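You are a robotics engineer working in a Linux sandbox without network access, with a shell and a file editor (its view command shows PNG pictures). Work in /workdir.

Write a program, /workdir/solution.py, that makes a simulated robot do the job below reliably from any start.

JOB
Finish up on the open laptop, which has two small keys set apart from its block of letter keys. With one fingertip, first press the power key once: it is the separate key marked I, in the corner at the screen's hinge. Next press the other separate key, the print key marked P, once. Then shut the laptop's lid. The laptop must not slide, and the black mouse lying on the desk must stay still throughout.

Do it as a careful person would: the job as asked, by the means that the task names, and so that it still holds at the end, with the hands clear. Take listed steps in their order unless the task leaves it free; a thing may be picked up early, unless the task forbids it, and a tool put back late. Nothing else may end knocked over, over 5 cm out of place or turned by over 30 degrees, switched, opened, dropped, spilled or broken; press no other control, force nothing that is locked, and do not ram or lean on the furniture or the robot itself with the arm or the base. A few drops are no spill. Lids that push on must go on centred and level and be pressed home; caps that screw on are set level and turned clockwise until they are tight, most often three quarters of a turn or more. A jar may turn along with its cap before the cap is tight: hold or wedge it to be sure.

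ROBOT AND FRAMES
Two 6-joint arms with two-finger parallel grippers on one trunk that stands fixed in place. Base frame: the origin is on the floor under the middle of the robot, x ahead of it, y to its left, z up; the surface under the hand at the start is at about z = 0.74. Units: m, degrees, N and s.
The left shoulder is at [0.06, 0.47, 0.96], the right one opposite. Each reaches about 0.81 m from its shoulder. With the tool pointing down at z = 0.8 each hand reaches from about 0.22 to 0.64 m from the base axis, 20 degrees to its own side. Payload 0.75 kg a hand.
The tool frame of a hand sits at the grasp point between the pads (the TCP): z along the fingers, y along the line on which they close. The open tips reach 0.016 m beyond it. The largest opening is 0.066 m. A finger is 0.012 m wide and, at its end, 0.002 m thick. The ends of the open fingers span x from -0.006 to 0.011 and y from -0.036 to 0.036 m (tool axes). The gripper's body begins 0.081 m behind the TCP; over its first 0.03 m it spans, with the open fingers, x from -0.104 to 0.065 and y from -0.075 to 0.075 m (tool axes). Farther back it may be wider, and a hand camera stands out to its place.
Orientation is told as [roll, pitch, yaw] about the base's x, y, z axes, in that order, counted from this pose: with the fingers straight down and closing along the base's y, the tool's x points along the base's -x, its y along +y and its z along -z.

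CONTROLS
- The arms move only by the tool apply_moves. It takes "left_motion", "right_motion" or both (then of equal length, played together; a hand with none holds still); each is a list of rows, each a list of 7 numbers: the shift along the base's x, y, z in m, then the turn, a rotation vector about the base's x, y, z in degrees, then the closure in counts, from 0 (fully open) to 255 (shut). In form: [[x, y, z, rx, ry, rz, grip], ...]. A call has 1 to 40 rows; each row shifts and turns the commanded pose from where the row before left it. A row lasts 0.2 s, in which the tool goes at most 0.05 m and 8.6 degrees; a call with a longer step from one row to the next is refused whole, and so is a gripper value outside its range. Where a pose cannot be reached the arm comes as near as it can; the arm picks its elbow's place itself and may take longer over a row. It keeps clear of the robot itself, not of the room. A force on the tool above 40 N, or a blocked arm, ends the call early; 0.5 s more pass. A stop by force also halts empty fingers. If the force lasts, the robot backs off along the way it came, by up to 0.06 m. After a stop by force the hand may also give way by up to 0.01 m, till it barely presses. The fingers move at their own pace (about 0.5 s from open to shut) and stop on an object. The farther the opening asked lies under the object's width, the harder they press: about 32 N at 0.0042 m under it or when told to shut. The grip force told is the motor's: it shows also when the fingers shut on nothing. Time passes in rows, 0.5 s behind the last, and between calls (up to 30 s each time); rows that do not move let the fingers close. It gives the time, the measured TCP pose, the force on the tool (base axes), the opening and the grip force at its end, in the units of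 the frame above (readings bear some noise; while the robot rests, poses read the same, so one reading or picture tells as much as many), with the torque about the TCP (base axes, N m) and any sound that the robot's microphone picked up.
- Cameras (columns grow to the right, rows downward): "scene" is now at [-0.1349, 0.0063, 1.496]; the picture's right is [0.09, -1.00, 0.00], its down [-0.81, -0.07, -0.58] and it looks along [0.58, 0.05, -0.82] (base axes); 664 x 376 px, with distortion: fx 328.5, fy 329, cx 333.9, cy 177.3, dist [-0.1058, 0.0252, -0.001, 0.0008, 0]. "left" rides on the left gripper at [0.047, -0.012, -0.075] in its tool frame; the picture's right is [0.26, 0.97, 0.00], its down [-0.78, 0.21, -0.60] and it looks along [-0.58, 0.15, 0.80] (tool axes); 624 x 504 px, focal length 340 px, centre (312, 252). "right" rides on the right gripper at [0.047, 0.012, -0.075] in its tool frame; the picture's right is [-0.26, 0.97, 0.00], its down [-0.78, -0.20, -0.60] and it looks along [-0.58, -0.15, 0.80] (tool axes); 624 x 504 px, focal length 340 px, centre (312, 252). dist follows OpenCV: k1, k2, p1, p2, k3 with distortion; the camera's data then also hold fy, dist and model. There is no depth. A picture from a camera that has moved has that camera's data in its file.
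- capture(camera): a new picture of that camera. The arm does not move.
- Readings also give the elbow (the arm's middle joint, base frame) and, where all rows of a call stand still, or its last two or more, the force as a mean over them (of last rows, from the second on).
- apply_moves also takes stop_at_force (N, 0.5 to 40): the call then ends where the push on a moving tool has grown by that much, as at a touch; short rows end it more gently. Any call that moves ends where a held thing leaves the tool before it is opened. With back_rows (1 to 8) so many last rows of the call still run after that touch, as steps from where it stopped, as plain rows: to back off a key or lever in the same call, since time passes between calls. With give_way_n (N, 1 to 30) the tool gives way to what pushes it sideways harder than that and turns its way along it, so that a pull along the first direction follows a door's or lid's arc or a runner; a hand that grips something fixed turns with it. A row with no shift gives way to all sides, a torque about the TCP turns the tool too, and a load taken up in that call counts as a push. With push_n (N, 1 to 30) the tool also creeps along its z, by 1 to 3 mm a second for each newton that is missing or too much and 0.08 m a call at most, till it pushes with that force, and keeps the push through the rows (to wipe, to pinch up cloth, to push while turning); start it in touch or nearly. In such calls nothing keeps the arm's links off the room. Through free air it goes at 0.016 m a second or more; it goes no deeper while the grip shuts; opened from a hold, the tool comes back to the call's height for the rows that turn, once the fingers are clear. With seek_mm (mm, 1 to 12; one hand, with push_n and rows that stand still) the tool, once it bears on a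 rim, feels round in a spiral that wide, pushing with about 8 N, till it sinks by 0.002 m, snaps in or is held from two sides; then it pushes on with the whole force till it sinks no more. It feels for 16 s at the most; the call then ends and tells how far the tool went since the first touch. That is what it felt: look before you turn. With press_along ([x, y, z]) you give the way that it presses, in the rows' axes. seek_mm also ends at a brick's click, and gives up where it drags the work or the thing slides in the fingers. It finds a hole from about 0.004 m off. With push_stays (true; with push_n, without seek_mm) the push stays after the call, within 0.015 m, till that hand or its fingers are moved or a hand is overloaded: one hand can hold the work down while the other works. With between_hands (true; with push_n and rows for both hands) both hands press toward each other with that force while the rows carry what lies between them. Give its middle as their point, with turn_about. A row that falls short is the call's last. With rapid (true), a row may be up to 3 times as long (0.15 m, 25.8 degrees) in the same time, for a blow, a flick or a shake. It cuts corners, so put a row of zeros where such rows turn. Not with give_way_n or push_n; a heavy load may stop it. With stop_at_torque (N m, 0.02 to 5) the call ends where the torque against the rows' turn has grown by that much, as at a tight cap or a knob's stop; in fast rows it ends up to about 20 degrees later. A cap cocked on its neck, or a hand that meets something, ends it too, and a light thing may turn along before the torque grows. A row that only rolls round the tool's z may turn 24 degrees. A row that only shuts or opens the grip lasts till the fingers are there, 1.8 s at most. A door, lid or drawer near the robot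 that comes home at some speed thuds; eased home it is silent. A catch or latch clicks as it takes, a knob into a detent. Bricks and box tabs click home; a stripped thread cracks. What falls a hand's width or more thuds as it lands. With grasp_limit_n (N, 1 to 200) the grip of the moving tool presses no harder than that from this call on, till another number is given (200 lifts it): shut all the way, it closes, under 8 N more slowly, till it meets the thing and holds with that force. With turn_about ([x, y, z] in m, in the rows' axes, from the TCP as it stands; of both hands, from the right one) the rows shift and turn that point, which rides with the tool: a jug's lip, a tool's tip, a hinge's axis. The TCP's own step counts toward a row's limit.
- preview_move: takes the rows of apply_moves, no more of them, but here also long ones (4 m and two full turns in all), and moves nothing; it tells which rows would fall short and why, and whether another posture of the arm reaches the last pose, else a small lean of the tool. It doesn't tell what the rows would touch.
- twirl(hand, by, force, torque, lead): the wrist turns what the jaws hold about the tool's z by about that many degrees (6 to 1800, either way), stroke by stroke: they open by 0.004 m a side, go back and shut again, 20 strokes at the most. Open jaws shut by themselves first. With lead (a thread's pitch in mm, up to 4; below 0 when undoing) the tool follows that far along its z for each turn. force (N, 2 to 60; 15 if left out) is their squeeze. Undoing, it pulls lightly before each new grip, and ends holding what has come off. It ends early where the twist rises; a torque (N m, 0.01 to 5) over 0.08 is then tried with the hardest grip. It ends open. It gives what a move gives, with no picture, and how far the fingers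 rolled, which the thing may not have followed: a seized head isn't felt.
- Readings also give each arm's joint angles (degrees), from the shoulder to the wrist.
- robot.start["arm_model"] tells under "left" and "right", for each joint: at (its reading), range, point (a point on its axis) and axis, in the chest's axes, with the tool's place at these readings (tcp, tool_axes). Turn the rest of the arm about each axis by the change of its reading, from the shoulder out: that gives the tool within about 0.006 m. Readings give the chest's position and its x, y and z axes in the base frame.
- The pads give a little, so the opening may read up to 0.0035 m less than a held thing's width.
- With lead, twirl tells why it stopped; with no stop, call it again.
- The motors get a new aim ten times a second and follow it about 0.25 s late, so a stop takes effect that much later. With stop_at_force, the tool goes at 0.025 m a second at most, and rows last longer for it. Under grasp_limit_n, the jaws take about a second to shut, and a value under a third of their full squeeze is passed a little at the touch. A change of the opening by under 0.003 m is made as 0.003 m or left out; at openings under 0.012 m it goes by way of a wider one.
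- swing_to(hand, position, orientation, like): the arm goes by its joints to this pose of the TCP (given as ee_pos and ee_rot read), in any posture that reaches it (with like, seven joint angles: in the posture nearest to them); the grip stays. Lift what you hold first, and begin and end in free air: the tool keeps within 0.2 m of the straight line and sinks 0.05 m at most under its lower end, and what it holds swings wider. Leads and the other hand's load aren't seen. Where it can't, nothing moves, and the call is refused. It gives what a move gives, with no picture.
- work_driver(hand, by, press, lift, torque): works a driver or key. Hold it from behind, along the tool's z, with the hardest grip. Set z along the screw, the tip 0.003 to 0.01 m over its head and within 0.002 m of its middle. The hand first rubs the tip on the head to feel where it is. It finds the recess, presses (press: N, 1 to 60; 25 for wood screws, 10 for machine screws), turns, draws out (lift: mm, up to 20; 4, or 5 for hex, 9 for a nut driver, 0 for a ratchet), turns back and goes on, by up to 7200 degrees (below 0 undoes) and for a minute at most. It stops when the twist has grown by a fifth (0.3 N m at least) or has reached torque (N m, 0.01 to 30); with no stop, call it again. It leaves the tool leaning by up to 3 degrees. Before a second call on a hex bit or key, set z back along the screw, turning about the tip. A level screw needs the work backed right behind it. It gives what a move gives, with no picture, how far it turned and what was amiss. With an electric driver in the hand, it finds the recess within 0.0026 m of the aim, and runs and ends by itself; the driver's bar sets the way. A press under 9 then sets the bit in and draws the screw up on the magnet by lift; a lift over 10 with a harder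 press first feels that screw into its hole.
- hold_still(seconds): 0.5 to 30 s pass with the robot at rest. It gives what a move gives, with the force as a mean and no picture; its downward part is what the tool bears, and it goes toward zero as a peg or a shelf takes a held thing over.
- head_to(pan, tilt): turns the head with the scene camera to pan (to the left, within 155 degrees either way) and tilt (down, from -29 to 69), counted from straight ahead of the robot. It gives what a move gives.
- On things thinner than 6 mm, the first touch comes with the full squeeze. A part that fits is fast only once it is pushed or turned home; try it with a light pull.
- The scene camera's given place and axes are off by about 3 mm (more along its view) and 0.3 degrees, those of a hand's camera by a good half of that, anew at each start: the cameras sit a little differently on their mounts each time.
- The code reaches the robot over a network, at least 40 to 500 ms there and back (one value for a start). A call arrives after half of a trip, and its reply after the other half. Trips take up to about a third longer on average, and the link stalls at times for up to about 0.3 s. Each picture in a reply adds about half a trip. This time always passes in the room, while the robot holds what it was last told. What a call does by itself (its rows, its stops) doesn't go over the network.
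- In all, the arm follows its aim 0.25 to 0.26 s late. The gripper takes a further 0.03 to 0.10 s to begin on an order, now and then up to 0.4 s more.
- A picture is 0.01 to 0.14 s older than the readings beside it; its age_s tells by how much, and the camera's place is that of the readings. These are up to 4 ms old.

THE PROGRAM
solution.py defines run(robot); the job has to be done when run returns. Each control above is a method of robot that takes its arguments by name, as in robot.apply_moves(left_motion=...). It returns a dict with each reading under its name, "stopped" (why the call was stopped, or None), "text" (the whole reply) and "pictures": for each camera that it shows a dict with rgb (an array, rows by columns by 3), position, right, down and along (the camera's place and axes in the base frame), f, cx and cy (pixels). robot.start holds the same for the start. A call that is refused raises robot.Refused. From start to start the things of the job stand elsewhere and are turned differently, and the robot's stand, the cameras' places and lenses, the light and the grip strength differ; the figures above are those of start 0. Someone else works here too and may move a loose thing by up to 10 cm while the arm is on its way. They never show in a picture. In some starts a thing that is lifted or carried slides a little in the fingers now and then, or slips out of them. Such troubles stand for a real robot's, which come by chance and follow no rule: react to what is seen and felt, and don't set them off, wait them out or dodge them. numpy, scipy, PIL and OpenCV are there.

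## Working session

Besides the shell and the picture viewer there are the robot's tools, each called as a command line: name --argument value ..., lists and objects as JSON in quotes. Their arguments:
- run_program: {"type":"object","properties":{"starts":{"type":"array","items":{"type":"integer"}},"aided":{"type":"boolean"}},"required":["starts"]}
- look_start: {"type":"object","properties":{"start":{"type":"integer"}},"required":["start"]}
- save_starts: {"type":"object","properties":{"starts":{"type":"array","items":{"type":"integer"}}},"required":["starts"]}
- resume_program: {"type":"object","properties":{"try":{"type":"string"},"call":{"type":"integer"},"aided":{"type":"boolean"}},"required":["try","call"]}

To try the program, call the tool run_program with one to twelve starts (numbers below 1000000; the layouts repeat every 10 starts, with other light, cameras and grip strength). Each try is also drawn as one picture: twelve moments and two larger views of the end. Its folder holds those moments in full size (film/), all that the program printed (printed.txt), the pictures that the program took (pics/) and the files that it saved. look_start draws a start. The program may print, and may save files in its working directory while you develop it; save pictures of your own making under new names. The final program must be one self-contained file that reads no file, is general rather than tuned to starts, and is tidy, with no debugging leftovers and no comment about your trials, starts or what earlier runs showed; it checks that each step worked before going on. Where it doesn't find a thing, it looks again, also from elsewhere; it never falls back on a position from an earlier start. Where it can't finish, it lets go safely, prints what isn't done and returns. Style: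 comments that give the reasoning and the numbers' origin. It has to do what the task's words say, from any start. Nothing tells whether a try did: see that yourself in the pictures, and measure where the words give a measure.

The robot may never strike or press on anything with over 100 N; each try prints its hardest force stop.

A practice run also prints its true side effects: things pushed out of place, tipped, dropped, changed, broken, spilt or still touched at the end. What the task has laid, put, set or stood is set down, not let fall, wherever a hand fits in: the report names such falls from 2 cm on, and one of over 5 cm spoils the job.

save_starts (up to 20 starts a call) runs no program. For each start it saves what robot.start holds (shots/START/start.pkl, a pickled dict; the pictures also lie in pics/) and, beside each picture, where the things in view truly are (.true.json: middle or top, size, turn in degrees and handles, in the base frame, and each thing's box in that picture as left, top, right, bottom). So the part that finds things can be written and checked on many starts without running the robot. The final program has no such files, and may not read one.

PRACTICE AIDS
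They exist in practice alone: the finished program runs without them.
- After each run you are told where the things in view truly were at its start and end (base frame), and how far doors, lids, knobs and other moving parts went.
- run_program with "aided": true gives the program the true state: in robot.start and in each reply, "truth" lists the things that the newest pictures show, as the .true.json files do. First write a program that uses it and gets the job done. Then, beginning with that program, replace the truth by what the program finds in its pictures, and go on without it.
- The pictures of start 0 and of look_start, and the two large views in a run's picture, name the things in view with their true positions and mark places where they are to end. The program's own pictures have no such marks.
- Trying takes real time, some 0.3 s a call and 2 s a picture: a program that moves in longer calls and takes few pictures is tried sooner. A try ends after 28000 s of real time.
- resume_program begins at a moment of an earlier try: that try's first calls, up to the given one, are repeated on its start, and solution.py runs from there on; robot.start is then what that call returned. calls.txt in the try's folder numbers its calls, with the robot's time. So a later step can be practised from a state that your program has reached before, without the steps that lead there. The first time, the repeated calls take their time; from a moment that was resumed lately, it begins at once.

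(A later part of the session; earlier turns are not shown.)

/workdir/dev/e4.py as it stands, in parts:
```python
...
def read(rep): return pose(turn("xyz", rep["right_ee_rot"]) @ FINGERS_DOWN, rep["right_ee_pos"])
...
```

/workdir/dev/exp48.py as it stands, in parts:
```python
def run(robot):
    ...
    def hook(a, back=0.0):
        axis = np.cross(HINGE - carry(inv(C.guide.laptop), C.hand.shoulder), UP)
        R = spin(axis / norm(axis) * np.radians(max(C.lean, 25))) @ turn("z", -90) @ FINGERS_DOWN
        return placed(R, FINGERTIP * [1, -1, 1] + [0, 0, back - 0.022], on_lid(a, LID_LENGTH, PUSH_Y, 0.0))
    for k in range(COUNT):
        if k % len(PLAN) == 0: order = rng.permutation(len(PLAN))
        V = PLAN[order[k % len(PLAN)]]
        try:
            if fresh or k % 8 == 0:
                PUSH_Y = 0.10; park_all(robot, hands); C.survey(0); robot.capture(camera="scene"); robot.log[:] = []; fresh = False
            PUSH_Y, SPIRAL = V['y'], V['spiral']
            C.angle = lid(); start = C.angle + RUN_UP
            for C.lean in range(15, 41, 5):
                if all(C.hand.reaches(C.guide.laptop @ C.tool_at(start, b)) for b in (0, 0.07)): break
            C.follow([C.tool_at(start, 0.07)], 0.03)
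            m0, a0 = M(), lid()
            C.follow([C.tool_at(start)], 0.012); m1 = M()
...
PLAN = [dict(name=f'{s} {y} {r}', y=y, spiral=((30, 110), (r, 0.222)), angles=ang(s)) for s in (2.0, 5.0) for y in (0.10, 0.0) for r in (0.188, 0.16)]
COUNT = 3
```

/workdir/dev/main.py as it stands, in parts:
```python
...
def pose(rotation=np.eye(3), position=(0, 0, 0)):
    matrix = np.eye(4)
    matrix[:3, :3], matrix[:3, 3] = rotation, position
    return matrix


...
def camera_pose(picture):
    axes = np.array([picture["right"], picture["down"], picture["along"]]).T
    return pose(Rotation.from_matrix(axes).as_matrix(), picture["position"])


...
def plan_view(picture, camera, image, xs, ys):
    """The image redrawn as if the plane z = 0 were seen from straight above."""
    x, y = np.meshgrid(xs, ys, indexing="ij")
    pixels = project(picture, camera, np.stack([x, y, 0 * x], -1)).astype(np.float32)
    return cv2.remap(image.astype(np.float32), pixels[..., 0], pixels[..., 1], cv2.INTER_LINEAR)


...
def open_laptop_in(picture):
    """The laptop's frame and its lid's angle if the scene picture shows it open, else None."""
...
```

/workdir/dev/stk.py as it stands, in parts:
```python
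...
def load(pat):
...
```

run_program --starts '[17,14]' --aided true

```text
start 17: the program ran to its end; ended at 97 s after 35 calls; force stops 0; side effects: none; picture: runs/048_start17/film.png
truly, at the start (base frame, m): laptop power key middle [0.472, -0.07, 0.759], slid to -0.0 (shut 0.0, open 0.003); laptop print key middle [0.41, -0.07, 0.759], slid to -0.0 (shut 0.0, open 0.003); laptop lid middle [0.524, 0.08, 0.88], turned to 100.1 degrees (shut 0.0, open 105.0); mouse middle [0.327, -0.163, 0.76], turned 81.0 degrees; laptop middle [0.38, 0.08, 0.751], turned -90.0 degrees; desk mat middle [0.38, 0.0, 0.741], turned -90.0 degrees; laptop cord middle [0.513, 0.225, 0.745]
truly, at the end (base frame, m): laptop power key middle [0.473, -0.074, 0.759], slid to -0.0 (shut 0.0, open 0.003); laptop print key middle [0.411, -0.072, 0.759], slid to -0.0 (shut 0.0, open 0.003); laptop lid middle [0.529, 0.074, 0.88], turned to 99.6 degrees (shut 0.0, open 105.0); mouse middle [0.327, -0.163, 0.76], turned 80.0 degrees; newspaper middle [0.56, 0.52, 0.896], its own corners [[0.436, 0.712, 0.896], [0.429, 0.332, 0.896], [0.684, 0.328, 0.897], [0.691, 0.708, 0.897]], 100% lying open; brush water cup middle [0.515, -0.365, 0.781], turned 0.0 degrees
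truly, parts that move: laptop power key slides from 0 (shut) to 3 (open) mm: -0 at the start, -0 to -0 on the way, -0 at the end; laptop print key slides from 0 (shut) to 3 (open) mm: -0 at the start, -0 to -0 on the way, -0 at the end; laptop lid turns from 0 (shut) to 105 (open) degrees: 100.1 at the start, 35.1 to 101.5 on the way, 99.6 at the end; scanner lid turns from 0 (shut) to 70 (open) degrees: -0 at the start, -0 to -0 on the way, -0 at the end; card reader cancel key slides from 0 (shut) to 3 (open) mm: -0 at the start, -0 to -0 on the way, -0 at the end; card reader seven key slides from 0 (shut) to 3 (open) mm: -0 at the start, -0 to -0 on the way, -0 at the end; card reader four key slides from 0 (shut) to 3 (open) mm: -0 at the start, -0 to -0 on the way, -0 at the end; card reader zero key slides from 0 (shut) to 3 (open) mm: -0 at the start, -0 to -0 on the way, -0 at the end

start 14: the program ran to its end; ended at 85 s after 33 calls; force stops 0; side effects: none; picture: runs/048_start14/film.png
truly, at the start (base frame, m): laptop power key middle [0.522, -0.07, 0.759], slid to -0.0 (shut 0.0, open 0.003); laptop print key middle [0.46, -0.07, 0.759], slid to -0.0 (shut 0.0, open 0.003); laptop lid middle [0.574, 0.08, 0.88], turned to 100.2 degrees (shut 0.0, open 105.0); mouse middle [0.501, -0.194, 0.76], turned 63.0 degrees; laptop middle [0.43, 0.08, 0.751], turned -90.0 degrees; desk mat middle [0.43, 0.0, 0.741], turned -90.0 degrees; laptop cord middle [0.563, 0.225, 0.745]
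truly, at the end (base frame, m): laptop lid middle [0.584, 0.07, 0.878], turned to 103.5 degrees (shut 0.0, open 105.0); mouse middle [0.492, -0.201, 0.76], turned 60.0 degrees
truly, parts that move: laptop power key slides from 0 (shut) to 3 (open) mm: -0 at the start, -0 to -0 on the way, -0 at the end; laptop print key slides from 0 (shut) to 3 (open) mm: -0 at the start, -0 to -0 on the way, -0 at the end; laptop lid turns from 0 (shut) to 105 (open) degrees: 100.2 at the start, 37.1 to 105 on the way, 103.5 at the end; scanner lid turns from 0 (shut) to 70 (open) degrees: -0 at the start, -0 to -0 on the way, -0 at the end; printer output tray slides from 0 (shut) to 85 (open) mm: 75 at the start, 75 to 75 on the way, 75 at the end; card reader cancel key slides from 0 (shut) to 3 (open) mm: -0 at the start, -0 to -0 on the way, -0 at the end; card reader seven key slides from 0 (shut) to 3 (open) mm: -0 at the start, -0 to -0 on the way, -0 at the end; card reader four key slides from 0 (shut) to 3 (open) mm: -0 at the start, -0 to -0 on the way, -0 at the end
```

```bash
cd /workdir; grep -hE "^(CYC|OPN|RES|STOP|EXC)" runs/048*/notes.txt
```

```text
CYC 2.0 0.0 0.16 0 40 100.20 39.20 168.88 0.00 0.00 0.00 0.00 0.00 0.00
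OPN 105.00 0.00 -1.00 0.00
CYC 5.0 0.1 0.188 1 30 105.00 39.70 194.02 0.00 0.00 0.00 0.00 0.00 0.00
OPN 100.40 -9.00 -3.00 -3.00
CYC 2.0 0.0 0.188 2 40 100.40 37.20 193.19 0.00 0.00 0.00 -2.00 -3.00 0.00
OPN 103.50 2.00 0.00 0.00
CYC 2.0 0.0 0.16 0 30 100.10 37.90 167.31 0.00 0.00 0.00 2.00 0.00 0.00
OPN 101.50 2.00 0.00 0.00
CYC 2.0 0.1 0.188 1 20 101.50 36.00 190.51 0.00 0.00 0.00 -1.00 0.00 0.00
OPN 101.10 -4.00 2.00 -2.00
CYC 2.0 0.0 0.188 2 30 101.10 37.40 193.53 0.00 0.00 0.00 -1.00 0.00 0.00
OPN 99.60 2.00 -2.00 1.00
```

```bash
cd /workdir; sed -i 's/^COUNT = 3/COUNT = 32/; s/fresh or k % 8 == 0/fresh or k % 4 == 0/' dev/exp48.py; cat dev/main.py dev/exp48.py dev/wrap.py > solution.py; cat > dev/cyc.py <<'E'
import sys,glob,numpy as np
R=[];O=[]
for p in sys.argv[1:]:
  for f in sorted(glob.glob(f'runs/{p}*')):
    for l in open(f+'/notes.txt'):
        r=l.split()
        if r and r[0]=='CYC': R.append((r[1:-11],int(f.split('start')[1]),*map(float,r[-11:])))
        if r and r[0]=='RES': print(f[-7:],l[:100].strip())
def row(n,E):
    if not E: return
    d=np.array([np.hypot(e[-3],e[-2]) for e in E]); d1=np.array([np.hypot(e[-6],e[-5]) for e in E])
    print(f'{str(n):26s} n {len(E):3d} mean {d.mean():.2f} rms {np.sqrt((d**2).mean()):.2f} >=3: {(d>=2.9).sum():2d} max {d.max():.1f} entry {d1.mean():.2f} lid {np.mean([e[5] for e in E]):.0f} r {np.mean([e[6] for e in E]):.0f}')
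for v in sorted({tuple(e[0]) for e in R}): row(' '.join(v),[e for e in R if tuple(e[0])==v])
for i in range(len(R[0][0])):
    for v in sorted({e[0][i] for e in R}): row((i,v),[e for e in R if e[0][i]==v])
for s in sorted({e[1] for e in R}): row(('start',s),[e for e in R if e[1]==s])
E
```

```text
(no output)
```

run_program --starts '[14,24,34,17,27,37]' --aided true

```text
start 14: the program ran to its end; ended at 282 s after 120 calls; force stops 0; side effects: none; picture: runs/049_start14/film.png
truly, at the start (base frame, m): laptop power key middle [0.522, -0.07, 0.759], slid to -0.0 (shut 0.0, open 0.003); laptop print key middle [0.46, -0.07, 0.759], slid to -0.0 (shut 0.0, open 0.003); laptop lid middle [0.574, 0.08, 0.88], turned to 100.2 degrees (shut 0.0, open 105.0); mouse middle [0.501, -0.194, 0.76], turned 63.0 degrees; laptop middle [0.43, 0.08, 0.751], turned -90.0 degrees; desk mat middle [0.43, 0.0, 0.741], turned -90.0 degrees; laptop cord middle [0.563, 0.225, 0.745]
truly, at the end (base frame, m): laptop print key middle [0.444, -0.079, 0.759], slid to -0.0 (shut 0.0, open 0.003); laptop lid middle [0.598, 0.021, 0.882], turned to 96.0 degrees (shut 0.0, open 105.0); mouse middle [0.445, -0.232, 0.76], turned 42.0 degrees
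truly, parts that move: laptop power key slides from 0 (shut) to 3 (open) mm: -0 at the start, -0 to -0 on the way, -0 at the end; laptop print key slides from 0 (shut) to 3 (open) mm: -0 at the start, -0 to -0 on the way, -0 at the end; laptop lid turns from 0 (shut) to 105 (open) degrees: 100.2 at the start, 35.7 to 105 on the way, 96 at the end; scanner lid turns from 0 (shut) to 70 (open) degrees: -0 at the start, -0 to -0 on the way, -0 at the end; printer output tray slides from 0 (shut) to 85 (open) mm: 75 at the start, 75 to 75 on the way, 75 at the end; card reader cancel key slides from 0 (shut) to 3 (open) mm: -0 at the start, -0 to -0 on the way, -0 at the end; card reader seven key slides from 0 (shut) to 3 (open) mm: -0 at the start, -0 to -0 on the way, -0 at the end; card reader four key slides from 0 (shut) to 3 (open) mm: -0 at the start, -0 to -0 on the way, -0 at the end

start 24: the program ran to its end; ended at 246 s after 103 calls; force stops 0; side effects: none; picture: runs/049_start24/film.png
truly, at the start (base frame, m): laptop power key middle [0.522, -0.07, 0.759], slid to -0.0 (shut 0.0, open 0.003); laptop print key middle [0.46, -0.07, 0.759], slid to -0.0 (shut 0.0, open 0.003); laptop lid middle [0.574, 0.08, 0.88], turned to 100.2 degrees (shut 0.0, open 105.0); mouse middle [0.501, -0.194, 0.76], turned 63.0 degrees; laptop middle [0.43, 0.08, 0.751], turned -90.0 degrees; desk mat middle [0.43, 0.0, 0.741], turned -90.0 degrees
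truly, at the end (base frame, m): laptop lid middle [0.602, 0.025, 0.881], turned to 97.1 degrees (shut 0.0, open 105.0); mouse middle [0.414, -0.204, 0.76], turned 36.0 degrees
truly, parts that move: laptop power key slides from 0 (shut) to 3 (open) mm: -0 at the start, -0 to -0 on the way, -0 at the end; laptop print key slides from 0 (shut) to 3 (open) mm: -0 at the start, -0 to -0 on the way, -0 at the end; laptop lid turns from 0 (shut) to 105 (open) degrees: 100.2 at the start, 29.5 to 105 on the way, 97.1 at the end; scanner lid turns from 0 (shut) to 70 (open) degrees: -0 at the start, -0 to -0 on the way, -0 at the end; card reader cancel key slides from 0 (shut) to 3 (open) mm: -0 at the start, -0 to -0 on the way, -0 at the end; card reader seven key slides from 0 (shut) to 3 (open) mm: -0 at the start, -0 to -0 on the way, -0 at the end; card reader four key slides from 0 (shut) to 3 (open) mm: -0 at the start, -0 to -0 on the way, -0 at the end; card reader zero key slides from 0 (shut) to 3 (open) mm: -0 at the start, -0 to -0 on the way, -0 at the end

start 34: the program ran to its end; ended at 259 s after 108 calls; force stops 0; side effects: none; picture: runs/049_start34/film.png
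truly, at the start (base frame, m): laptop power key middle [0.522, -0.07, 0.759], slid to -0.0 (shut 0.0, open 0.003); laptop print key middle [0.46, -0.07, 0.759], slid to -0.0 (shut 0.0, open 0.003); laptop lid middle [0.574, 0.08, 0.88], turned to 100.2 degrees (shut 0.0, open 105.0); mouse middle [0.501, -0.194, 0.76], turned 63.0 degrees; laptop middle [0.43, 0.08, 0.751], turned -90.0 degrees; desk mat middle [0.43, 0.0, 0.741], turned -90.0 degrees; laptop cord middle [0.563, 0.225, 0.745]
truly, at the end (base frame, m): laptop print key middle [0.454, -0.075, 0.759], slid to -0.0 (shut 0.0, open 0.003); laptop lid middle [0.609, 0.03, 0.88], turned to 99.2 degrees (shut 0.0, open 105.0); mouse middle [0.451, -0.217, 0.76], turned 41.0 degrees
truly, parts that move: laptop power key slides from 0 (shut) to 3 (open) mm: -0 at the start, -0 to -0 on the way, -0 at the end; laptop print key slides from 0 (shut) to 3 (open) mm: -0 at the start, -0 to -0 on the way, -0 at the end; laptop lid turns from 0 (shut) to 105 (open) degrees: 100.2 at the start, 34.8 to 105 on the way, 99.2 at the end; scanner lid turns from 0 (shut) to 70 (open) degrees: -0 at the start, -0 to -0 on the way, -0 at the end; card reader cancel key slides from 0 (shut) to 3 (open) mm: -0 at the start, -0 to -0 on the way, -0 at the end; card reader seven key slides from 0 (shut) to 3 (open) mm: -0 at the start, -0 to -0 on the way, -0 at the end; card reader four key slides from 0 (shut) to 3 (open) mm: -0 at the start, -0 to -0 on the way, -0 at the end; card reader zero key slides from 0 (shut) to 3 (open) mm: -0 at the start, -0 to -0 on the way, -0 at the end

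start 17: the program ran to its end; ended at 384 s after 148 calls; force stops 1, the hardest at 40 N; side effects: none; picture: runs/049_start17/film.png
truly, at the start (base frame, m): laptop power key middle [0.472, -0.07, 0.759], slid to -0.0 (shut 0.0, open 0.003); laptop print key middle [0.41, -0.07, 0.759], slid to -0.0 (shut 0.0, open 0.003); laptop lid middle [0.524, 0.08, 0.88], turned to 100.1 degrees (shut 0.0, open 105.0); mouse middle [0.327, -0.163, 0.76], turned 81.0 degrees; laptop middle [0.38, 0.08, 0.751], turned -90.0 degrees; desk mat middle [0.38, 0.0, 0.741], turned -90.0 degrees; laptop cord middle [0.513, 0.225, 0.745]
truly, at the end (base frame, m): laptop print key middle [0.423, -0.09, 0.759], slid to -0.0 (shut 0.0, open 0.003); laptop lid middle [0.593, 0.004, 0.878], turned to 105.0 degrees (shut 0.0, open 105.0); mouse middle [0.302, -0.158, 0.76], turned 60.0 degrees; newspaper middle [0.56, 0.52, 0.896], its own corners [[0.436, 0.712, 0.896], [0.429, 0.332, 0.896], [0.684, 0.328, 0.897], [0.691, 0.708, 0.897]], 100% lying open; brush water cup middle [0.515, -0.365, 0.781], turned 0.0 degrees
truly, parts that move: laptop power key slides from 0 (shut) to 3 (open) mm: -0 at the start, -0 to -0 on the way, -0 at the end; laptop print key slides from 0 (shut) to 3 (open) mm: -0 at the start, -0 to -0 on the way, -0 at the end; laptop lid turns from 0 (shut) to 105 (open) degrees: 100.1 at the start, 31.1 to 105 on the way, 105 at the end; scanner lid turns from 0 (shut) to 70 (open) degrees: -0 at the start, -0 to -0 on the way, -0 at the end; card reader cancel key slides from 0 (shut) to 3 (open) mm: -0 at the start, -0 to -0 on the way, -0 at the end; card reader seven key slides from 0 (shut) to 3 (open) mm: -0 at the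 start, -0 to -0 on the way, -0 at the end; card reader four key slides from 0 (shut) to 3 (open) mm: -0 at the start, -0 to -0 on the way, -0 at the end; card reader zero key slides from 0 (shut) to 3 (open) mm: -0 at the start, -0 to -0 on the way, -0 at the end

start 27: the program ran to its end; ended at 553 s after 233 calls; force stops 0; side effects: none; picture: runs/049_start27/film.png
truly, at the start (base frame, m): laptop power key middle [0.472, -0.07, 0.759], slid to -0.0 (shut 0.0, open 0.003); laptop print key middle [0.41, -0.07, 0.759], slid to -0.0 (shut 0.0, open 0.003); laptop lid middle [0.524, 0.08, 0.88], turned to 100.1 degrees (shut 0.0, open 105.0); mouse middle [0.327, -0.163, 0.76], turned 81.0 degrees; laptop middle [0.38, 0.08, 0.751], turned -90.0 degrees; desk mat middle [0.38, 0.0, 0.741], turned -90.0 degrees; laptop cord middle [0.513, 0.225, 0.745]
truly, at the end (base frame, m): laptop print key middle [0.388, -0.078, 0.761], slid to -0.0 (shut 0.0, open 0.003); laptop lid middle [0.55, 0.019, 0.883], turned to 101.4 degrees (shut 0.0, open 105.0); mouse middle [0.273, -0.149, 0.76], turned 64.0 degrees; newspaper middle [0.56, 0.52, 0.896], its own corners [[0.436, 0.712, 0.896], [0.429, 0.332, 0.896], [0.684, 0.328, 0.897], [0.691, 0.708, 0.897]], 100% lying open; brush water cup middle [0.515, -0.365, 0.781], turned 0.0 degrees
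truly, parts that move: laptop power key slides from 0 (shut) to 3 (open) mm: -0 at the start, -0 to -0 on the way, -0 at the end; laptop print key slides from 0 (shut) to 3 (open) mm: -0 at the start, -0 to -0 on the way, -0 at the end; laptop lid turns from 0 (shut) to 105 (open) degrees: 100.1 at the start, 30.7 to 105 on the way, 101.4 at the end; scanner lid turns from 0 (shut) to 70 (open) degrees: -0 at the start, -0 to -0 on the way, -0 at the end; printer output tray slides from 0 (shut) to 85 (open) mm: 75 at the start, 75 to 75 on the way, 75 at the end; card reader cancel key slides from 0 (shut) to 3 (open) mm: -0 at the start, -0 to -0 on the way, -0 at the end; card reader seven key slides from 0 (shut) to 3 (open) mm: -0 at the start, -0 to -0 on the way, -0 at the end; card reader four key slides from 0 (shut) to 3 (open) mm: -0 at the start, -0 to -0 on the way, -0 at the end

start 37: the program ran to its end; ended at 112 s after 44 calls; force stops 0; side effects: none; picture: runs/049_start37/film.png
truly, at the start (base frame, m): laptop power key middle [0.472, -0.07, 0.759], slid to -0.0 (shut 0.0, open 0.003); laptop print key middle [0.41, -0.07, 0.759], slid to -0.0 (shut 0.0, open 0.003); laptop lid middle [0.524, 0.08, 0.88], turned to 100.1 degrees (shut 0.0, open 105.0); mouse middle [0.327, -0.163, 0.76], turned 81.0 degrees; laptop middle [0.38, 0.08, 0.751], turned -90.0 degrees; desk mat middle [0.38, 0.0, 0.741], turned -90.0 degrees; laptop cord middle [0.513, 0.225, 0.745]
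truly, at the end (base frame, m): laptop lid middle [0.401, 0.072, 0.811], turned to 21.6 degrees (shut 0.0, open 105.0); mouse middle [0.294, -0.16, 0.76], turned 71.0 degrees; newspaper middle [0.56, 0.52, 0.896], its own corners [[0.436, 0.712, 0.896], [0.429, 0.332, 0.896], [0.684, 0.328, 0.897], [0.691, 0.708, 0.897]], 100% lying open; brush water cup middle [0.515, -0.365, 0.781], turned 0.0 degrees
truly, parts that move: laptop power key slides from 0 (shut) to 3 (open) mm: -0 at the start, -0 to -0 on the way, -0 at the end; laptop print key slides from 0 (shut) to 3 (open) mm: -0 at the start, -0 to -0 on the way, -0 at the end; laptop lid turns from 0 (shut) to 105 (open) degrees: 100.1 at the start, 16.6 to 105 on the way, 21.6 at the end; scanner lid turns from 0 (shut) to 70 (open) degrees: -0 at the start, -0 to -0 on the way, -0 at the end; card reader cancel key slides from 0 (shut) to 3 (open) mm: -0 at the start, -0 to -0 on the way, -0 at the end; card reader seven key slides from 0 (shut) to 3 (open) mm: -0 at the start, -0 to -0 on the way, -0 at the end; card reader four key slides from 0 (shut) to 3 (open) mm: -0 at the start, -0 to -0 on the way, -0 at the end; card reader one key slides from 0 (shut) to 3 (open) mm: -0 at the start, -0 to -0 on the way, -0 at the end
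```

```bash
cd /workdir; python dev/cyc.py 049
```

```text
start14 RES Trouble('the left arm fell short (out of reach)')
start14 RES Trouble('the left arm fell short (out of reach)')
start14 RES Trouble('the left arm fell short (out of reach)')
start14 RES Trouble('the left arm fell short (out of reach)')
start17 RES Trouble('the left arm fell short (stopped in row 6 (left hand): the force on the tool pass
start17 RES Trouble('the left arm fell short (out of reach)')
start17 RES Trouble("the lid's edge is not under the hand")
start17 RES Trouble("the lid's edge is not under the hand")
start24 RES Trouble('the left arm fell short (out of reach)')
start24 RES Trouble('the left arm fell short (out of reach)')
start24 RES Trouble('the left arm fell short (out of reach)')
start24 RES Trouble('the left arm fell short (out of reach)')
start27 RES Trouble('the left arm fell short (out of reach)')
start27 RES Trouble('the left arm fell short (out of reach)')
start27 RES Trouble('the left arm fell short (out of reach)')
start27 RES Trouble('the left arm fell short (out of reach)')
start34 RES Trouble('the left arm fell short (out of reach)')
start34 RES Trouble('the left arm fell short (out of reach)')
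start34 RES Trouble('the left arm fell short (out of reach)')
start34 RES Trouble('the left arm fell short (out of reach)')
2.0 0.0 0.16               n   9 mean 2.42 rms 3.16 >=3:  3 max 6.4 entry 0.38 lid 53 r 167
2.0 0.0 0.188              n   9 mean 2.09 rms 2.79 >=3:  3 max 5.0 entry 0.22 lid 45 r 193
2.0 0.1 0.16               n  10 mean 3.36 rms 5.22 >=3:  5 max 14.8 entry 1.59 lid 43 r 166
2.0 0.1 0.188              n   9 mean 1.94 rms 2.54 >=3:  2 max 5.8 entry 0.73 lid 51 r 193
5.0 0.0 0.16               n   8 mean 2.35 rms 2.72 >=3:  4 max 3.6 entry 2.04 lid 54 r 165
5.0 0.0 0.188              n   7 mean 2.23 rms 3.02 >=3:  3 max 5.0 entry 0.20 lid 58 r 192
5.0 0.1 0.16               n   8 mean 2.06 rms 2.87 >=3:  2 max 6.4 entry 0.12 lid 39 r 167
5.0 0.1 0.188              n   9 mean 4.50 rms 8.93 >=3:  2 max 25.3 entry 2.06 lid 53 r 193
(0, '2.0')                 n  37 mean 2.48 rms 3.64 >=3: 13 max 14.8 entry 0.75 lid 48 r 179
(0, '5.0')                 n  32 mean 2.86 rms 5.32 >=3: 11 max 25.3 entry 1.16 lid 51 r 179
(1, '0.0')                 n  33 mean 2.27 rms 2.93 >=3: 13 max 6.4 entry 0.70 lid 52 r 179
(1, '0.1')                 n  36 mean 3.00 rms 5.56 >=3: 11 max 25.3 entry 1.17 lid 47 r 179
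(2, '0.16')                n  35 mean 2.59 rms 3.73 >=3: 14 max 14.8 entry 1.05 lid 47 r 166
(2, '0.188')               n  34 mean 2.72 rms 5.17 >=3: 10 max 25.3 entry 0.84 lid 51 r 193
('start', 14)              n  10 mean 2.93 rms 3.33 >=3:  5 max 5.4 entry 0.24 lid 38 r 183
('start', 17)              n  13 mean 1.78 rms 2.11 >=3:  2 max 4.5 entry 1.37 lid 62 r 180
('start', 24)              n   9 mean 7.32 rms 10.46 >=3:  7 max 25.3 entry 3.98 lid 53 r 178
('start', 27)              n  24 mean 1.37 rms 2.10 >=3:  4 max 6.4 entry 0.17 lid 47 r 180
('start', 34)              n   9 mean 2.78 rms 3.65 >=3:  5 max 8.2 entry 0.44 lid 53 r 179
('start', 37)              n   4 mean 1.70 rms 2.06 >=3:  1 max 3.2 entry 0.25 lid 33 r 170
```

```bash
cd /workdir; cp dev/main.py solution.py; grep -h "^CYC" runs/048*/notes.txt runs/049*/notes.txt | awk '$8<45 && $8>28 && $10==0 && $11==0 {d=sqrt($13*$13+$14*$14); k=$2" "$3" "$4; s[k]=s[k]" "sprintf("%.1f",d)} END{for(k in s) print k":"s[k]}' | sort; cat > dev/creep2.py <<'E'
import sys,glob,json,re
exec(open('/workdir/dev/main.py').read())
from PIL import Image
for run in sorted(glob.glob('runs/047*')):
    L=[]
    for f in sorted(glob.glob(run+'/pics/*scene.png')):
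        j=json.load(open(f[:-3]+'json')); j['rgb']=np.array(Image.open(f).convert('RGB')); L.append(j)
    if run.endswith('100'): print(list(L[0]),len(L))
    break
E
python dev/creep2.py; ls runs/047_start104/pics | grep scene; ls -la --time-style=full-iso runs/049_start*/notes.txt runs/049_start14/solution.py runs/047_start10[09]/printed.txt runs/047_start100/solution.py | awk '{print $7,$9}' | cut -c1-8,19-
```

```text
2.0 0.0 0.16: 0.0 2.0 5.4 2.0 6.4 1.0 1.4
2.0 0.0 0.188: 3.6 1.0 4.1 2.2 1.0 4.5 0.0 5.0 0.0 1.0
2.0 0.1 0.16: 1.0 0.0 3.2 3.2 1.0 3.2
2.0 0.1 0.188: 1.0 1.0 1.0 1.0 1.0 0.0 3.2
5.0 0.0 0.16: 3.2 3.6 1.0 1.0 3.6
5.0 0.0 0.188: 4.5 4.1 1.0 1.0
5.0 0.1 0.16: 2.2 6.4 1.0 1.0 0.0 2.2 0.0
5.0 0.1 0.188: 0.0 1.0 1.0 1.0 0.0 2.0 1.0
['position', 'right', 'down', 'along', 'f', 'cx', 'cy', 'fy', 'dist', 'model', 'age_s', 'rgb'] 4
000_scene.json
000_scene.png
006_scene.json
006_scene.png
056_scene.json
056_scene.png
080_scene.json
080_scene.png
03:40:18 runs/047_start100/printed.txt
03:32:47 runs/047_start100/solution.py
03:44:47 runs/047_start109/printed.txt
04:31:45 runs/049_start14/notes.txt
04:03:38 runs/049_start14/solution.py
04:38:29 runs/049_start17/notes.txt
04:28:40 runs/049_start24/notes.txt
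04:58:38 runs/049_start27/notes.txt
04:28:40 runs/049_start34/notes.txt
04:16:36 runs/049_start37/notes.txt
```

```bash
cd /workdir; cat > dev/creep2.py <<'E'
import sys,glob,json,re
exec(open('/workdir/dev/main.py').read())
from PIL import Image
np.set_printoptions(precision=1,suppress=True,linewidth=170)
for run in sorted(glob.glob(f'runs/{sys.argv[1]}*')):
    L=[]
    for f in sorted(glob.glob(run+'/pics/*scene.png'))[1:]:
        j=json.load(open(f[:-3]+'json')); j['rgb']=np.array(Image.open(f).convert('RGB')); L.append(j)
    laptop=open_laptop_in(L[0])[0]; my=laptop[1,3]; cell=0.001
    xs=np.arange(-0.16,0.16,cell)+laptop[0,3]; ys=np.arange(my-0.39,my-0.20,cell)
    def plan(p):
        im=plan_view(p,inv(pose(position=[0,0,0.743]))@camera_pose(p),np.log(p['rgb'].mean(2)+20.),xs,ys)
        return cv2.GaussianBlur(im,(0,0),1.5)-cv2.GaussianBlur(im,(0,0),12)
    a=plan(L[0]); out=[]
    for p in L[1:]:
        W=np.eye(2,3,dtype=np.float32)
        try: cc,W=cv2.findTransformECC(a,plan(p),W,cv2.MOTION_EUCLIDEAN,(3,100,1e-6),None,1)
        except cv2.error: out.append('fail'); continue
        u=np.array([(my-0.29-ys[0])/cell,160]); v=W[:,:2]@u+W[:,2]-u
        out.append(f"{v[::-1]} rot {np.degrees(-W[1,0]):.2f}")
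    print(run[5:],*out,sep=' | ')
E
python dev/creep2.py 047
```

```text
047_start100 | [-0.6 -0.2] rot -0.08 | [-0.2  0.1] rot 0.03
047_start101 | [ 1.1 -0.1] rot 0.23 | [ 0.8 -0.1] rot 0.20
047_start102 | [ 1.8 -0.2] rot 0.39 | [ 1.3 -0.2] rot 0.36
047_start103 | [ 0.8 -0.5] rot 0.15 | [ 0.6 -0.5] rot 0.15 | [ 0.2 -0.7] rot 0.13 | [ 0.4 -0.7] rot 0.16
047_start104 | [0.4 0. ] rot 0.06 | [-0.4 -1.7] rot -0.36
047_start105 | [-0.2 -0.1] rot -0.00 | [-1.9 -0.7] rot -0.10
047_start106 | [ 0.4 -0.1] rot 0.16 | [-0.1 -0. ] rot 0.17
047_start107 | [2.5 0.2] rot 0.53 | [2.8 0.2] rot 0.64
047_start108 | [-0.7 -0.3] rot -0.04 | [-2. -1.] rot -0.11
047_start109 | [-0.2 -0.3] rot -0.05 | [ 0.1 -0.1] rot 0.05 | [-0.1 -0.3] rot 0.01
```

```bash
cd /workdir; cmp solution.py dev/final_v1.py && echo same
```

```text
same
```

run_program --starts '[110,111,112,113,114,115,116,117,118,119]'

```text
start 110: the program ran to its end; ended at 91 s after 67 calls; force stops 0; side effects: none; picture: runs/050_start110/film.png
truly, at the start (base frame, m): laptop power key middle [0.472, -0.07, 0.759], slid to -0.0 (shut 0.0, open 0.003); laptop print key middle [0.41, -0.07, 0.759], slid to -0.0 (shut 0.0, open 0.003); laptop lid middle [0.524, 0.08, 0.88], turned to 100.2 degrees (shut 0.0, open 105.0); mouse middle [0.397, -0.207, 0.76], turned 130.0 degrees; laptop middle [0.38, 0.08, 0.751], turned -90.0 degrees; desk mat middle [0.38, 0.0, 0.741], turned -90.0 degrees; laptop cord middle [0.513, 0.225, 0.745]
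truly, at the end (base frame, m): laptop lid middle [0.379, 0.08, 0.767], turned to -0.0 degrees (shut 0.0, open 105.0); mouse middle [0.398, -0.207, 0.76], turned 130.0 degrees; newspaper middle [0.56, 0.52, 0.896], its own corners [[0.436, 0.712, 0.896], [0.429, 0.332, 0.896], [0.684, 0.328, 0.897], [0.691, 0.708, 0.897]], 100% lying open; brush water cup middle [0.515, -0.365, 0.781], turned 0.0 degrees; scanner lid middle [0.574, 0.524, 0.89], turned to -0.0 degrees (shut 0.0, open 70.0)
truly, parts that move: laptop power key slides from 0 (shut) to 3 (open) mm: -0 at the start, -0 to 3 on the way, -0 at the end; laptop print key slides from 0 (shut) to 3 (open) mm: -0 at the start, -0 to 3 on the way, -0 at the end; laptop lid turns from 0 (shut) to 105 (open) degrees: 100.2 at the start, -0 to 100.9 on the way, -0 at the end; scanner lid turns from 0 (shut) to 70 (open) degrees: -0 at the start, -0 to -0 on the way, -0 at the end; printer output tray slides from 0 (shut) to 85 (open) mm: 75 at the start, 75 to 75 on the way, 75 at the end
Each key was pressed once and the lid is shut.

start 111: the program ran to its end; ended at 93 s after 65 calls; force stops 0; side effects: none; picture: runs/050_start111/film.png
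truly, at the start (base frame, m): laptop power key middle [0.472, -0.07, 0.759], slid to -0.0 (shut 0.0, open 0.003); laptop print key middle [0.41, -0.07, 0.759], slid to -0.0 (shut 0.0, open 0.003); laptop lid middle [0.524, 0.08, 0.88], turned to 100.2 degrees (shut 0.0, open 105.0); mouse middle [0.467, -0.17, 0.76], turned 19.0 degrees; laptop middle [0.38, 0.08, 0.751], turned -90.0 degrees; desk mat middle [0.38, 0.0, 0.741], turned -90.0 degrees; laptop cord middle [0.513, 0.225, 0.745]
truly, at the end (base frame, m): laptop lid middle [0.379, 0.08, 0.767], turned to -0.0 degrees (shut 0.0, open 105.0); mouse middle [0.466, -0.172, 0.76], turned 19.0 degrees; brush water cup middle [0.515, -0.365, 0.781], turned 0.0 degrees; newspaper middle [0.56, 0.52, 0.896], its own corners [[0.436, 0.712, 0.896], [0.429, 0.332, 0.896], [0.684, 0.328, 0.897], [0.691, 0.708, 0.897]], 100% lying open; laptop middle [0.379, 0.08, 0.751], turned -90.0 degrees
truly, parts that move: laptop power key slides from 0 (shut) to 3 (open) mm: -0 at the start, -0 to 3 on the way, -0 at the end; laptop print key slides from 0 (shut) to 3 (open) mm: -0 at the start, -0 to 3 on the way, -0 at the end; laptop lid turns from 0 (shut) to 105 (open) degrees: 100.2 at the start, -0 to 101 on the way, -0 at the end; scanner lid turns from 0 (shut) to 70 (open) degrees: -0 at the start, -0 to -0 on the way, -0 at the end; printer output tray slides from 0 (shut) to 85 (open) mm: 75 at the start, 75 to 75 on the way, 75 at the end
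Each key was pressed once and the lid is shut.

start 112: the program ran to its end; ended at 86 s after 66 calls; force stops 1, the hardest at 40 N; side effects: none; picture: runs/050_start112/film.png
truly, at the start (base frame, m): laptop power key middle [0.472, -0.12, 0.759], slid to -0.0 (shut 0.0, open 0.003); laptop print key middle [0.41, -0.12, 0.759], slid to -0.0 (shut 0.0, open 0.003); laptop lid middle [0.524, 0.03, 0.88], turned to 100.2 degrees (shut 0.0, open 105.0); mouse middle [0.464, -0.258, 0.76], turned -166.0 degrees; desk mat middle [0.38, -0.05, 0.741], turned -90.0 degrees; laptop middle [0.38, 0.03, 0.751], turned -90.0 degrees; pattern sheet middle [0.46, -0.065, 0.74], its own corners [[0.562, -0.143, 0.74], [0.568, 0.005, 0.74], [0.358, 0.013, 0.74], [0.352, -0.135, 0.74]], 100% lying open
truly, at the end (base frame, m): laptop lid middle [0.38, 0.029, 0.767], turned to -0.0 degrees (shut 0.0, open 105.0); mouse middle [0.467, -0.26, 0.76], turned -165.0 degrees; newspaper middle [0.56, 0.47, 0.896], its own corners [[0.436, 0.662, 0.896], [0.429, 0.282, 0.896], [0.684, 0.278, 0.897], [0.691, 0.658, 0.897]], 100% lying open; scanner lid middle [0.574, 0.474, 0.89], turned to -0.0 degrees (shut 0.0, open 70.0); sheet of paper middle [0.57, 0.505, 0.897], its own corners [[0.484, 0.665, 0.897], [0.448, 0.37, 0.897], [0.656, 0.345, 0.896], [0.692, 0.64, 0.896]], 100% lying open; printer output tray middle [0.42, 0.505, 0.761], slid to 0.075 (shut 0.0, open 0.085)
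truly, parts that move: laptop power key slides from 0 (shut) to 3 (open) mm: -0 at the start, -0 to 3 on the way, -0 at the end; laptop print key slides from 0 (shut) to 3 (open) mm: -0 at the start, -0 to 3 on the way, -0 at the end; laptop lid turns from 0 (shut) to 105 (open) degrees: 100.2 at the start, -0 to 101.2 on the way, -0 at the end; scanner lid turns from 0 (shut) to 70 (open) degrees: -0 at the start, -0 to -0 on the way, -0 at the end; printer output tray slides from 0 (shut) to 85 (open) mm: 75 at the start, 75 to 75 on the way, 75 at the end
While trying to press the print key: the right arm fell short (stopped in row 1 (right hand): the force on the tool passed its limit at 40 N (the readings are from after the stop); the commanded pose is now the measured one).
Each key was pressed once and the lid is shut.

start 113: the program ran to its end; ended at 96 s after 67 calls; force stops 0; side effects: none; picture: runs/050_start113/film.png
truly, at the start (base frame, m): laptop power key middle [0.472, -0.07, 0.759], slid to -0.0 (shut 0.0, open 0.003); laptop print key middle [0.41, -0.07, 0.759], slid to -0.0 (shut 0.0, open 0.003); laptop lid middle [0.524, 0.08, 0.88], turned to 100.1 degrees (shut 0.0, open 105.0); mouse middle [0.319, -0.184, 0.76], turned 131.0 degrees; laptop middle [0.38, 0.08, 0.751], turned -90.0 degrees; desk mat middle [0.38, 0.0, 0.741], turned -90.0 degrees; laptop cord middle [0.513, 0.225, 0.745]
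truly, at the end (base frame, m): laptop lid middle [0.379, 0.08, 0.767], turned to -0.0 degrees (shut 0.0, open 105.0); mouse middle [0.318, -0.185, 0.76], turned 131.0 degrees; newspaper middle [0.56, 0.52, 0.896], its own corners [[0.436, 0.712, 0.896], [0.429, 0.332, 0.896], [0.684, 0.328, 0.897], [0.691, 0.708, 0.897]], 100% lying open; brush water cup middle [0.515, -0.365, 0.781], turned 0.0 degrees; gift box lid middle [0.31, -0.59, 0.764], turned -82.0 degrees
truly, parts that move: laptop power key slides from 0 (shut) to 3 (open) mm: -0 at the start, -0 to 3 on the way, -0 at the end; laptop print key slides from 0 (shut) to 3 (open) mm: -0 at the start, -0 to 3 on the way, -0 at the end; laptop lid turns from 0 (shut) to 105 (open) degrees: 100.1 at the start, -0 to 100.7 on the way, -0 at the end; card reader four key slides from 0 (shut) to 3 (open) mm: -0 at the start, -0 to -0 on the way, -0 at the end; card reader one key slides from 0 (shut) to 3 (open) mm: -0 at the start, -0 to -0 on the way, -0 at the end; card reader two key slides from 0 (shut) to 3 (open) mm: -0 at the start, -0 to -0 on the way, -0 at the end; scanner lid turns from 0 (shut) to 70 (open) degrees: -0 at the start, -0 to -0 on the way, -0 at the end; printer output tray slides from 0 (shut) to 85 (open) mm: 75 at the start, 75 to 75 on the way, 75 at the end
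Each key was pressed once and the lid is shut.

start 114: the program ran to its end; ended at 92 s after 67 calls; force stops 0; side effects: none; picture: runs/050_start114/film.png
truly, at the start (base frame, m): laptop power key middle [0.522, -0.07, 0.759], slid to -0.0 (shut 0.0, open 0.003); laptop print key middle [0.46, -0.07, 0.759], slid to -0.0 (shut 0.0, open 0.003); laptop lid middle [0.574, 0.08, 0.88], turned to 100.2 degrees (shut 0.0, open 105.0); mouse middle [0.501, -0.194, 0.76], turned 63.0 degrees; laptop middle [0.43, 0.08, 0.751], turned -90.0 degrees; desk mat middle [0.43, 0.0, 0.741], turned -90.0 degrees; laptop cord middle [0.563, 0.225, 0.745]
truly, at the end (base frame, m): laptop lid middle [0.429, 0.08, 0.767], turned to -0.0 degrees (shut 0.0, open 105.0); mouse middle [0.5, -0.195, 0.76], turned 64.0 degrees
truly, parts that move: laptop power key slides from 0 (shut) to 3 (open) mm: -0 at the start, -0 to 3 on the way, -0 at the end; laptop print key slides from 0 (shut) to 3 (open) mm: -0 at the start, -0 to 3 on the way, -0 at the end; laptop lid turns from 0 (shut) to 105 (open) degrees: 100.2 at the start, 0 to 101.7 on the way, -0 at the end; scanner lid turns from 0 (shut) to 70 (open) degrees: -0 at the start, -0 to -0 on the way, -0 at the end; printer output tray slides from 0 (shut) to 85 (open) mm: 75 at the start, 75 to 75 on the way, 75 at the end
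Each key was pressed once and the lid is shut.

start 115: the program ran to its end; ended at 119 s after 75 calls; force stops 1, the hardest at 40 N; side effects: none; picture: runs/050_start115/film.png
truly, at the start (base frame, m): laptop power key middle [0.472, -0.07, 0.759], slid to -0.0 (shut 0.0, open 0.003); laptop print key middle [0.41, -0.07, 0.759], slid to -0.0 (shut 0.0, open 0.003); laptop lid middle [0.524, 0.08, 0.88], turned to 100.1 degrees (shut 0.0, open 105.0); mouse middle [0.334, -0.213, 0.76], turned 178.0 degrees; desk mat middle [0.38, 0.0, 0.741], turned -90.0 degrees; laptop middle [0.38, 0.08, 0.751], turned -90.0 degrees; laptop cord middle [0.513, 0.225, 0.745]
truly, at the end (base frame, m): laptop lid middle [0.379, 0.079, 0.767], turned to -0.0 degrees (shut 0.0, open 105.0); mouse middle [0.332, -0.215, 0.76], turned 177.0 degrees; brush water cup middle [0.515, -0.365, 0.781], turned 0.0 degrees; newspaper middle [0.56, 0.52, 0.896], its own corners [[0.436, 0.712, 0.896], [0.429, 0.332, 0.896], [0.684, 0.328, 0.897], [0.691, 0.708, 0.897]], 100% lying open
truly, parts that move: laptop power key slides from 0 (shut) to 3 (open) mm: -0 at the start, -0 to 3 on the way, -0 at the end; laptop print key slides from 0 (shut) to 3 (open) mm: -0 at the start, -0 to 3 on the way, -0 at the end; laptop lid turns from 0 (shut) to 105 (open) degrees: 100.1 at the start, -0 to 101.4 on the way, -0 at the end; scanner lid turns from 0 (shut) to 70 (open) degrees: -0 at the start, -0 to -0 on the way, -0 at the end; printer output tray slides from 0 (shut) to 85 (open) mm: 75 at the start, 75 to 75 on the way, 75 at the end
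While trying to press the power key: the right arm fell short (stopped in row 1 (right hand): the force on the tool passed its limit at 40 N (the readings are from after the stop); the commanded pose is now the measured one).
Each key was pressed once and the lid is shut.

start 116: the program ran to its end; ended at 88 s after 66 calls; force stops 0; side effects: none; picture: runs/050_start116/film.png
truly, at the start (base frame, m): laptop power key middle [0.472, -0.12, 0.759], slid to -0.0 (shut 0.0, open 0.003); laptop print key middle [0.41, -0.12, 0.759], slid to -0.0 (shut 0.0, open 0.003); laptop lid middle [0.524, 0.03, 0.88], turned to 100.1 degrees (shut 0.0, open 105.0); mouse middle [0.351, -0.281, 0.76], turned 107.0 degrees; laptop middle [0.38, 0.03, 0.751], turned -90.0 degrees; desk mat middle [0.38, -0.05, 0.741], turned -90.0 degrees; laptop cord middle [0.513, 0.175, 0.745]
truly, at the end (base frame, m): laptop lid middle [0.379, 0.03, 0.767], turned to -0.0 degrees (shut 0.0, open 105.0); mouse middle [0.352, -0.282, 0.76], turned 108.0 degrees; newspaper middle [0.56, 0.47, 0.896], its own corners [[0.436, 0.662, 0.896], [0.429, 0.282, 0.896], [0.684, 0.278, 0.897], [0.691, 0.658, 0.897]], 100% lying open; scanner lid middle [0.574, 0.474, 0.89], turned to -0.0 degrees (shut 0.0, open 70.0); sheet of paper middle [0.57, 0.505, 0.897], its own corners [[0.484, 0.665, 0.897], [0.448, 0.37, 0.897], [0.656, 0.345, 0.896], [0.692, 0.64, 0.896]], 100% lying open; printer output tray middle [0.42, 0.505, 0.761], slid to 0.075 (shut 0.0, open 0.085); brush water cup middle [0.515, -0.415, 0.781], turned 0.0 degrees
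truly, parts that move: laptop power key slides from 0 (shut) to 3 (open) mm: -0 at the start, -0 to 3 on the way, -0 at the end; laptop print key slides from 0 (shut) to 3 (open) mm: -0 at the start, -0 to 3 on the way, -0 at the end; laptop lid turns from 0 (shut) to 105 (open) degrees: 100.1 at the start, -0 to 101 on the way, -0 at the end; scanner lid turns from 0 (shut) to 70 (open) degrees: -0 at the start, -0 to -0 on the way, -0 at the end; printer output tray slides from 0 (shut) to 85 (open) mm: 75 at the start, 75 to 75 on the way, 75 at the end; card reader seven key slides from 0 (shut) to 3 (open) mm: -0 at the start, -0 to -0 on the way, -0 at the end; card reader eight key slides from 0 (shut) to 3 (open) mm: -0 at the start, -0 to -0 on the way, -0 at the end; card reader five key slides from 0 (shut) to 3 (open) mm: -0 at the start, -0 to -0 on the way, -0 at the end
Each key was pressed once and the lid is shut.

start 117: the program ran to its end; ended at 94 s after 74 calls; force stops 1, the hardest at 40 N; side effects: none; picture: runs/050_start117/film.png
truly, at the start (base frame, m): laptop power key middle [0.472, -0.07, 0.759], slid to -0.0 (shut 0.0, open 0.003); laptop print key middle [0.41, -0.07, 0.759], slid to -0.0 (shut 0.0, open 0.003); laptop lid middle [0.524, 0.08, 0.88], turned to 100.1 degrees (shut 0.0, open 105.0); mouse middle [0.327, -0.163, 0.76], turned 81.0 degrees; laptop middle [0.38, 0.08, 0.751], turned -90.0 degrees; desk mat middle [0.38, 0.0, 0.741], turned -90.0 degrees; laptop cord middle [0.513, 0.225, 0.745]
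truly, at the end (base frame, m): laptop lid middle [0.379, 0.08, 0.767], turned to -0.0 degrees (shut 0.0, open 105.0); mouse middle [0.326, -0.163, 0.76], turned 81.0 degrees; newspaper middle [0.56, 0.52, 0.896], its own corners [[0.436, 0.712, 0.896], [0.429, 0.332, 0.896], [0.684, 0.328, 0.897], [0.691, 0.708, 0.897]], 100% lying open; brush water cup middle [0.515, -0.365, 0.781], turned 0.0 degrees
truly, parts that move: laptop power key slides from 0 (shut) to 3 (open) mm: -0 at the start, -0 to 3 on the way, -0 at the end; laptop print key slides from 0 (shut) to 3 (open) mm: -0 at the start, -0 to 3 on the way, -0 at the end; laptop lid turns from 0 (shut) to 105 (open) degrees: 100.1 at the start, -0 to 101.1 on the way, -0 at the end; scanner lid turns from 0 (shut) to 70 (open) degrees: -0 at the start, -0 to -0 on the way, -0 at the end; printer output tray slides from 0 (shut) to 85 (open) mm: 75 at the start, 75 to 75 on the way, 75 at the end
While trying to press the print key: the right arm fell short (stopped in row 1 (right hand): the force on the tool passed its limit at 40 N (the readings are from after the stop); the commanded pose is now the measured one).
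Each key was pressed once and the lid is shut.

start 118: the program ran to its end; ended at 107 s after 67 calls; force stops 0; side effects: none; picture: runs/050_start118/film.png
truly, at the start (base frame, m): laptop power key middle [0.472, -0.02, 0.759], slid to -0.0 (shut 0.0, open 0.003); laptop print key middle [0.41, -0.02, 0.759], slid to -0.0 (shut 0.0, open 0.003); laptop lid middle [0.524, 0.13, 0.88], turned to 100.2 degrees (shut 0.0, open 105.0); mouse middle [0.335, -0.16, 0.76], turned -152.0 degrees; desk mat middle [0.38, 0.05, 0.741], turned -90.0 degrees; laptop middle [0.38, 0.13, 0.751], turned -90.0 degrees; pattern sheet middle [0.46, 0.035, 0.74], its own corners [[0.562, -0.043, 0.74], [0.568, 0.105, 0.74], [0.358, 0.113, 0.74], [0.352, -0.035, 0.74]], 100% lying open
truly, at the end (base frame, m): laptop lid middle [0.379, 0.128, 0.767], turned to -0.0 degrees (shut 0.0, open 105.0); mouse middle [0.332, -0.163, 0.76], turned -152.0 degrees; gift box lid middle [0.31, -0.54, 0.764], turned -82.0 degrees; laptop middle [0.379, 0.128, 0.751], turned -90.0 degrees; brush water cup middle [0.515, -0.315, 0.781], turned 0.0 degrees; gift box middle [0.31, -0.54, 0.754], turned -82.0 degrees
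truly, parts that move: laptop power key slides from 0 (shut) to 3 (open) mm: -0 at the start, -0 to 3 on the way, -0 at the end; laptop print key slides from 0 (shut) to 3 (open) mm: -0 at the start, -0 to 3 on the way, -0 at the end; laptop lid turns from 0 (shut) to 105 (open) degrees: 100.2 at the start, -0 to 100.7 on the way, -0 at the end; scanner lid turns from 0 (shut) to 70 (open) degrees: -0 at the start, -0 to -0 on the way, -0 at the end; printer output tray slides from 0 (shut) to 85 (open) mm: 75 at the start, 75 to 75 on the way, 75 at the end
Each key was pressed once and the lid is shut.

start 119: the program ran to its end; ended at 107 s after 66 calls; force stops 0; side effects: none; picture: runs/050_start119/film.png
truly, at the start (base frame, m): laptop power key middle [0.472, -0.07, 0.759], slid to -0.0 (shut 0.0, open 0.003); laptop print key middle [0.41, -0.07, 0.759], slid to -0.0 (shut 0.0, open 0.003); laptop lid middle [0.524, 0.08, 0.88], turned to 100.2 degrees (shut 0.0, open 105.0); mouse middle [0.482, -0.222, 0.76], turned -8.0 degrees; desk mat middle [0.38, 0.0, 0.741], turned -90.0 degrees; laptop middle [0.38, 0.08, 0.751], turned -90.0 degrees
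truly, at the end (base frame, m): laptop lid middle [0.379, 0.08, 0.767], turned to -0.0 degrees (shut 0.0, open 105.0); mouse middle [0.483, -0.222, 0.76], turned -8.0 degrees; newspaper middle [0.56, 0.52, 0.896], its own corners [[0.436, 0.712, 0.896], [0.429, 0.332, 0.896], [0.684, 0.328, 0.897], [0.691, 0.708, 0.897]], 100% lying open; brush water cup middle [0.515, -0.365, 0.781], turned 0.0 degrees; laptop middle [0.379, 0.08, 0.751], turned -90.0 degrees
truly, parts that move: laptop power key slides from 0 (shut) to 3 (open) mm: -0 at the start, -0 to 3 on the way, -0 at the end; laptop print key slides from 0 (shut) to 3 (open) mm: -0 at the start, -0 to 3 on the way, -0 at the end; laptop lid turns from 0 (shut) to 105 (open) degrees: 100.2 at the start, -0 to 100.9 on the way, -0 at the end; card reader zero key slides from 0 (shut) to 3 (open) mm: -0 at the start, -0 to -0 on the way, -0 at the end; card reader nine key slides from 0 (shut) to 3 (open) mm: -0 at the start, -0 to -0 on the way, -0 at the end; scanner lid turns from 0 (shut) to 70 (open) degrees: -0 at the start, -0 to -0 on the way, -0 at the end; printer output tray slides from 0 (shut) to 85 (open) mm: 75 at the start, 75 to 75 on the way, 75 at the end
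Not as asked, and not to be undone by more presses: the print key clicked 2 times in its one stroke.
```

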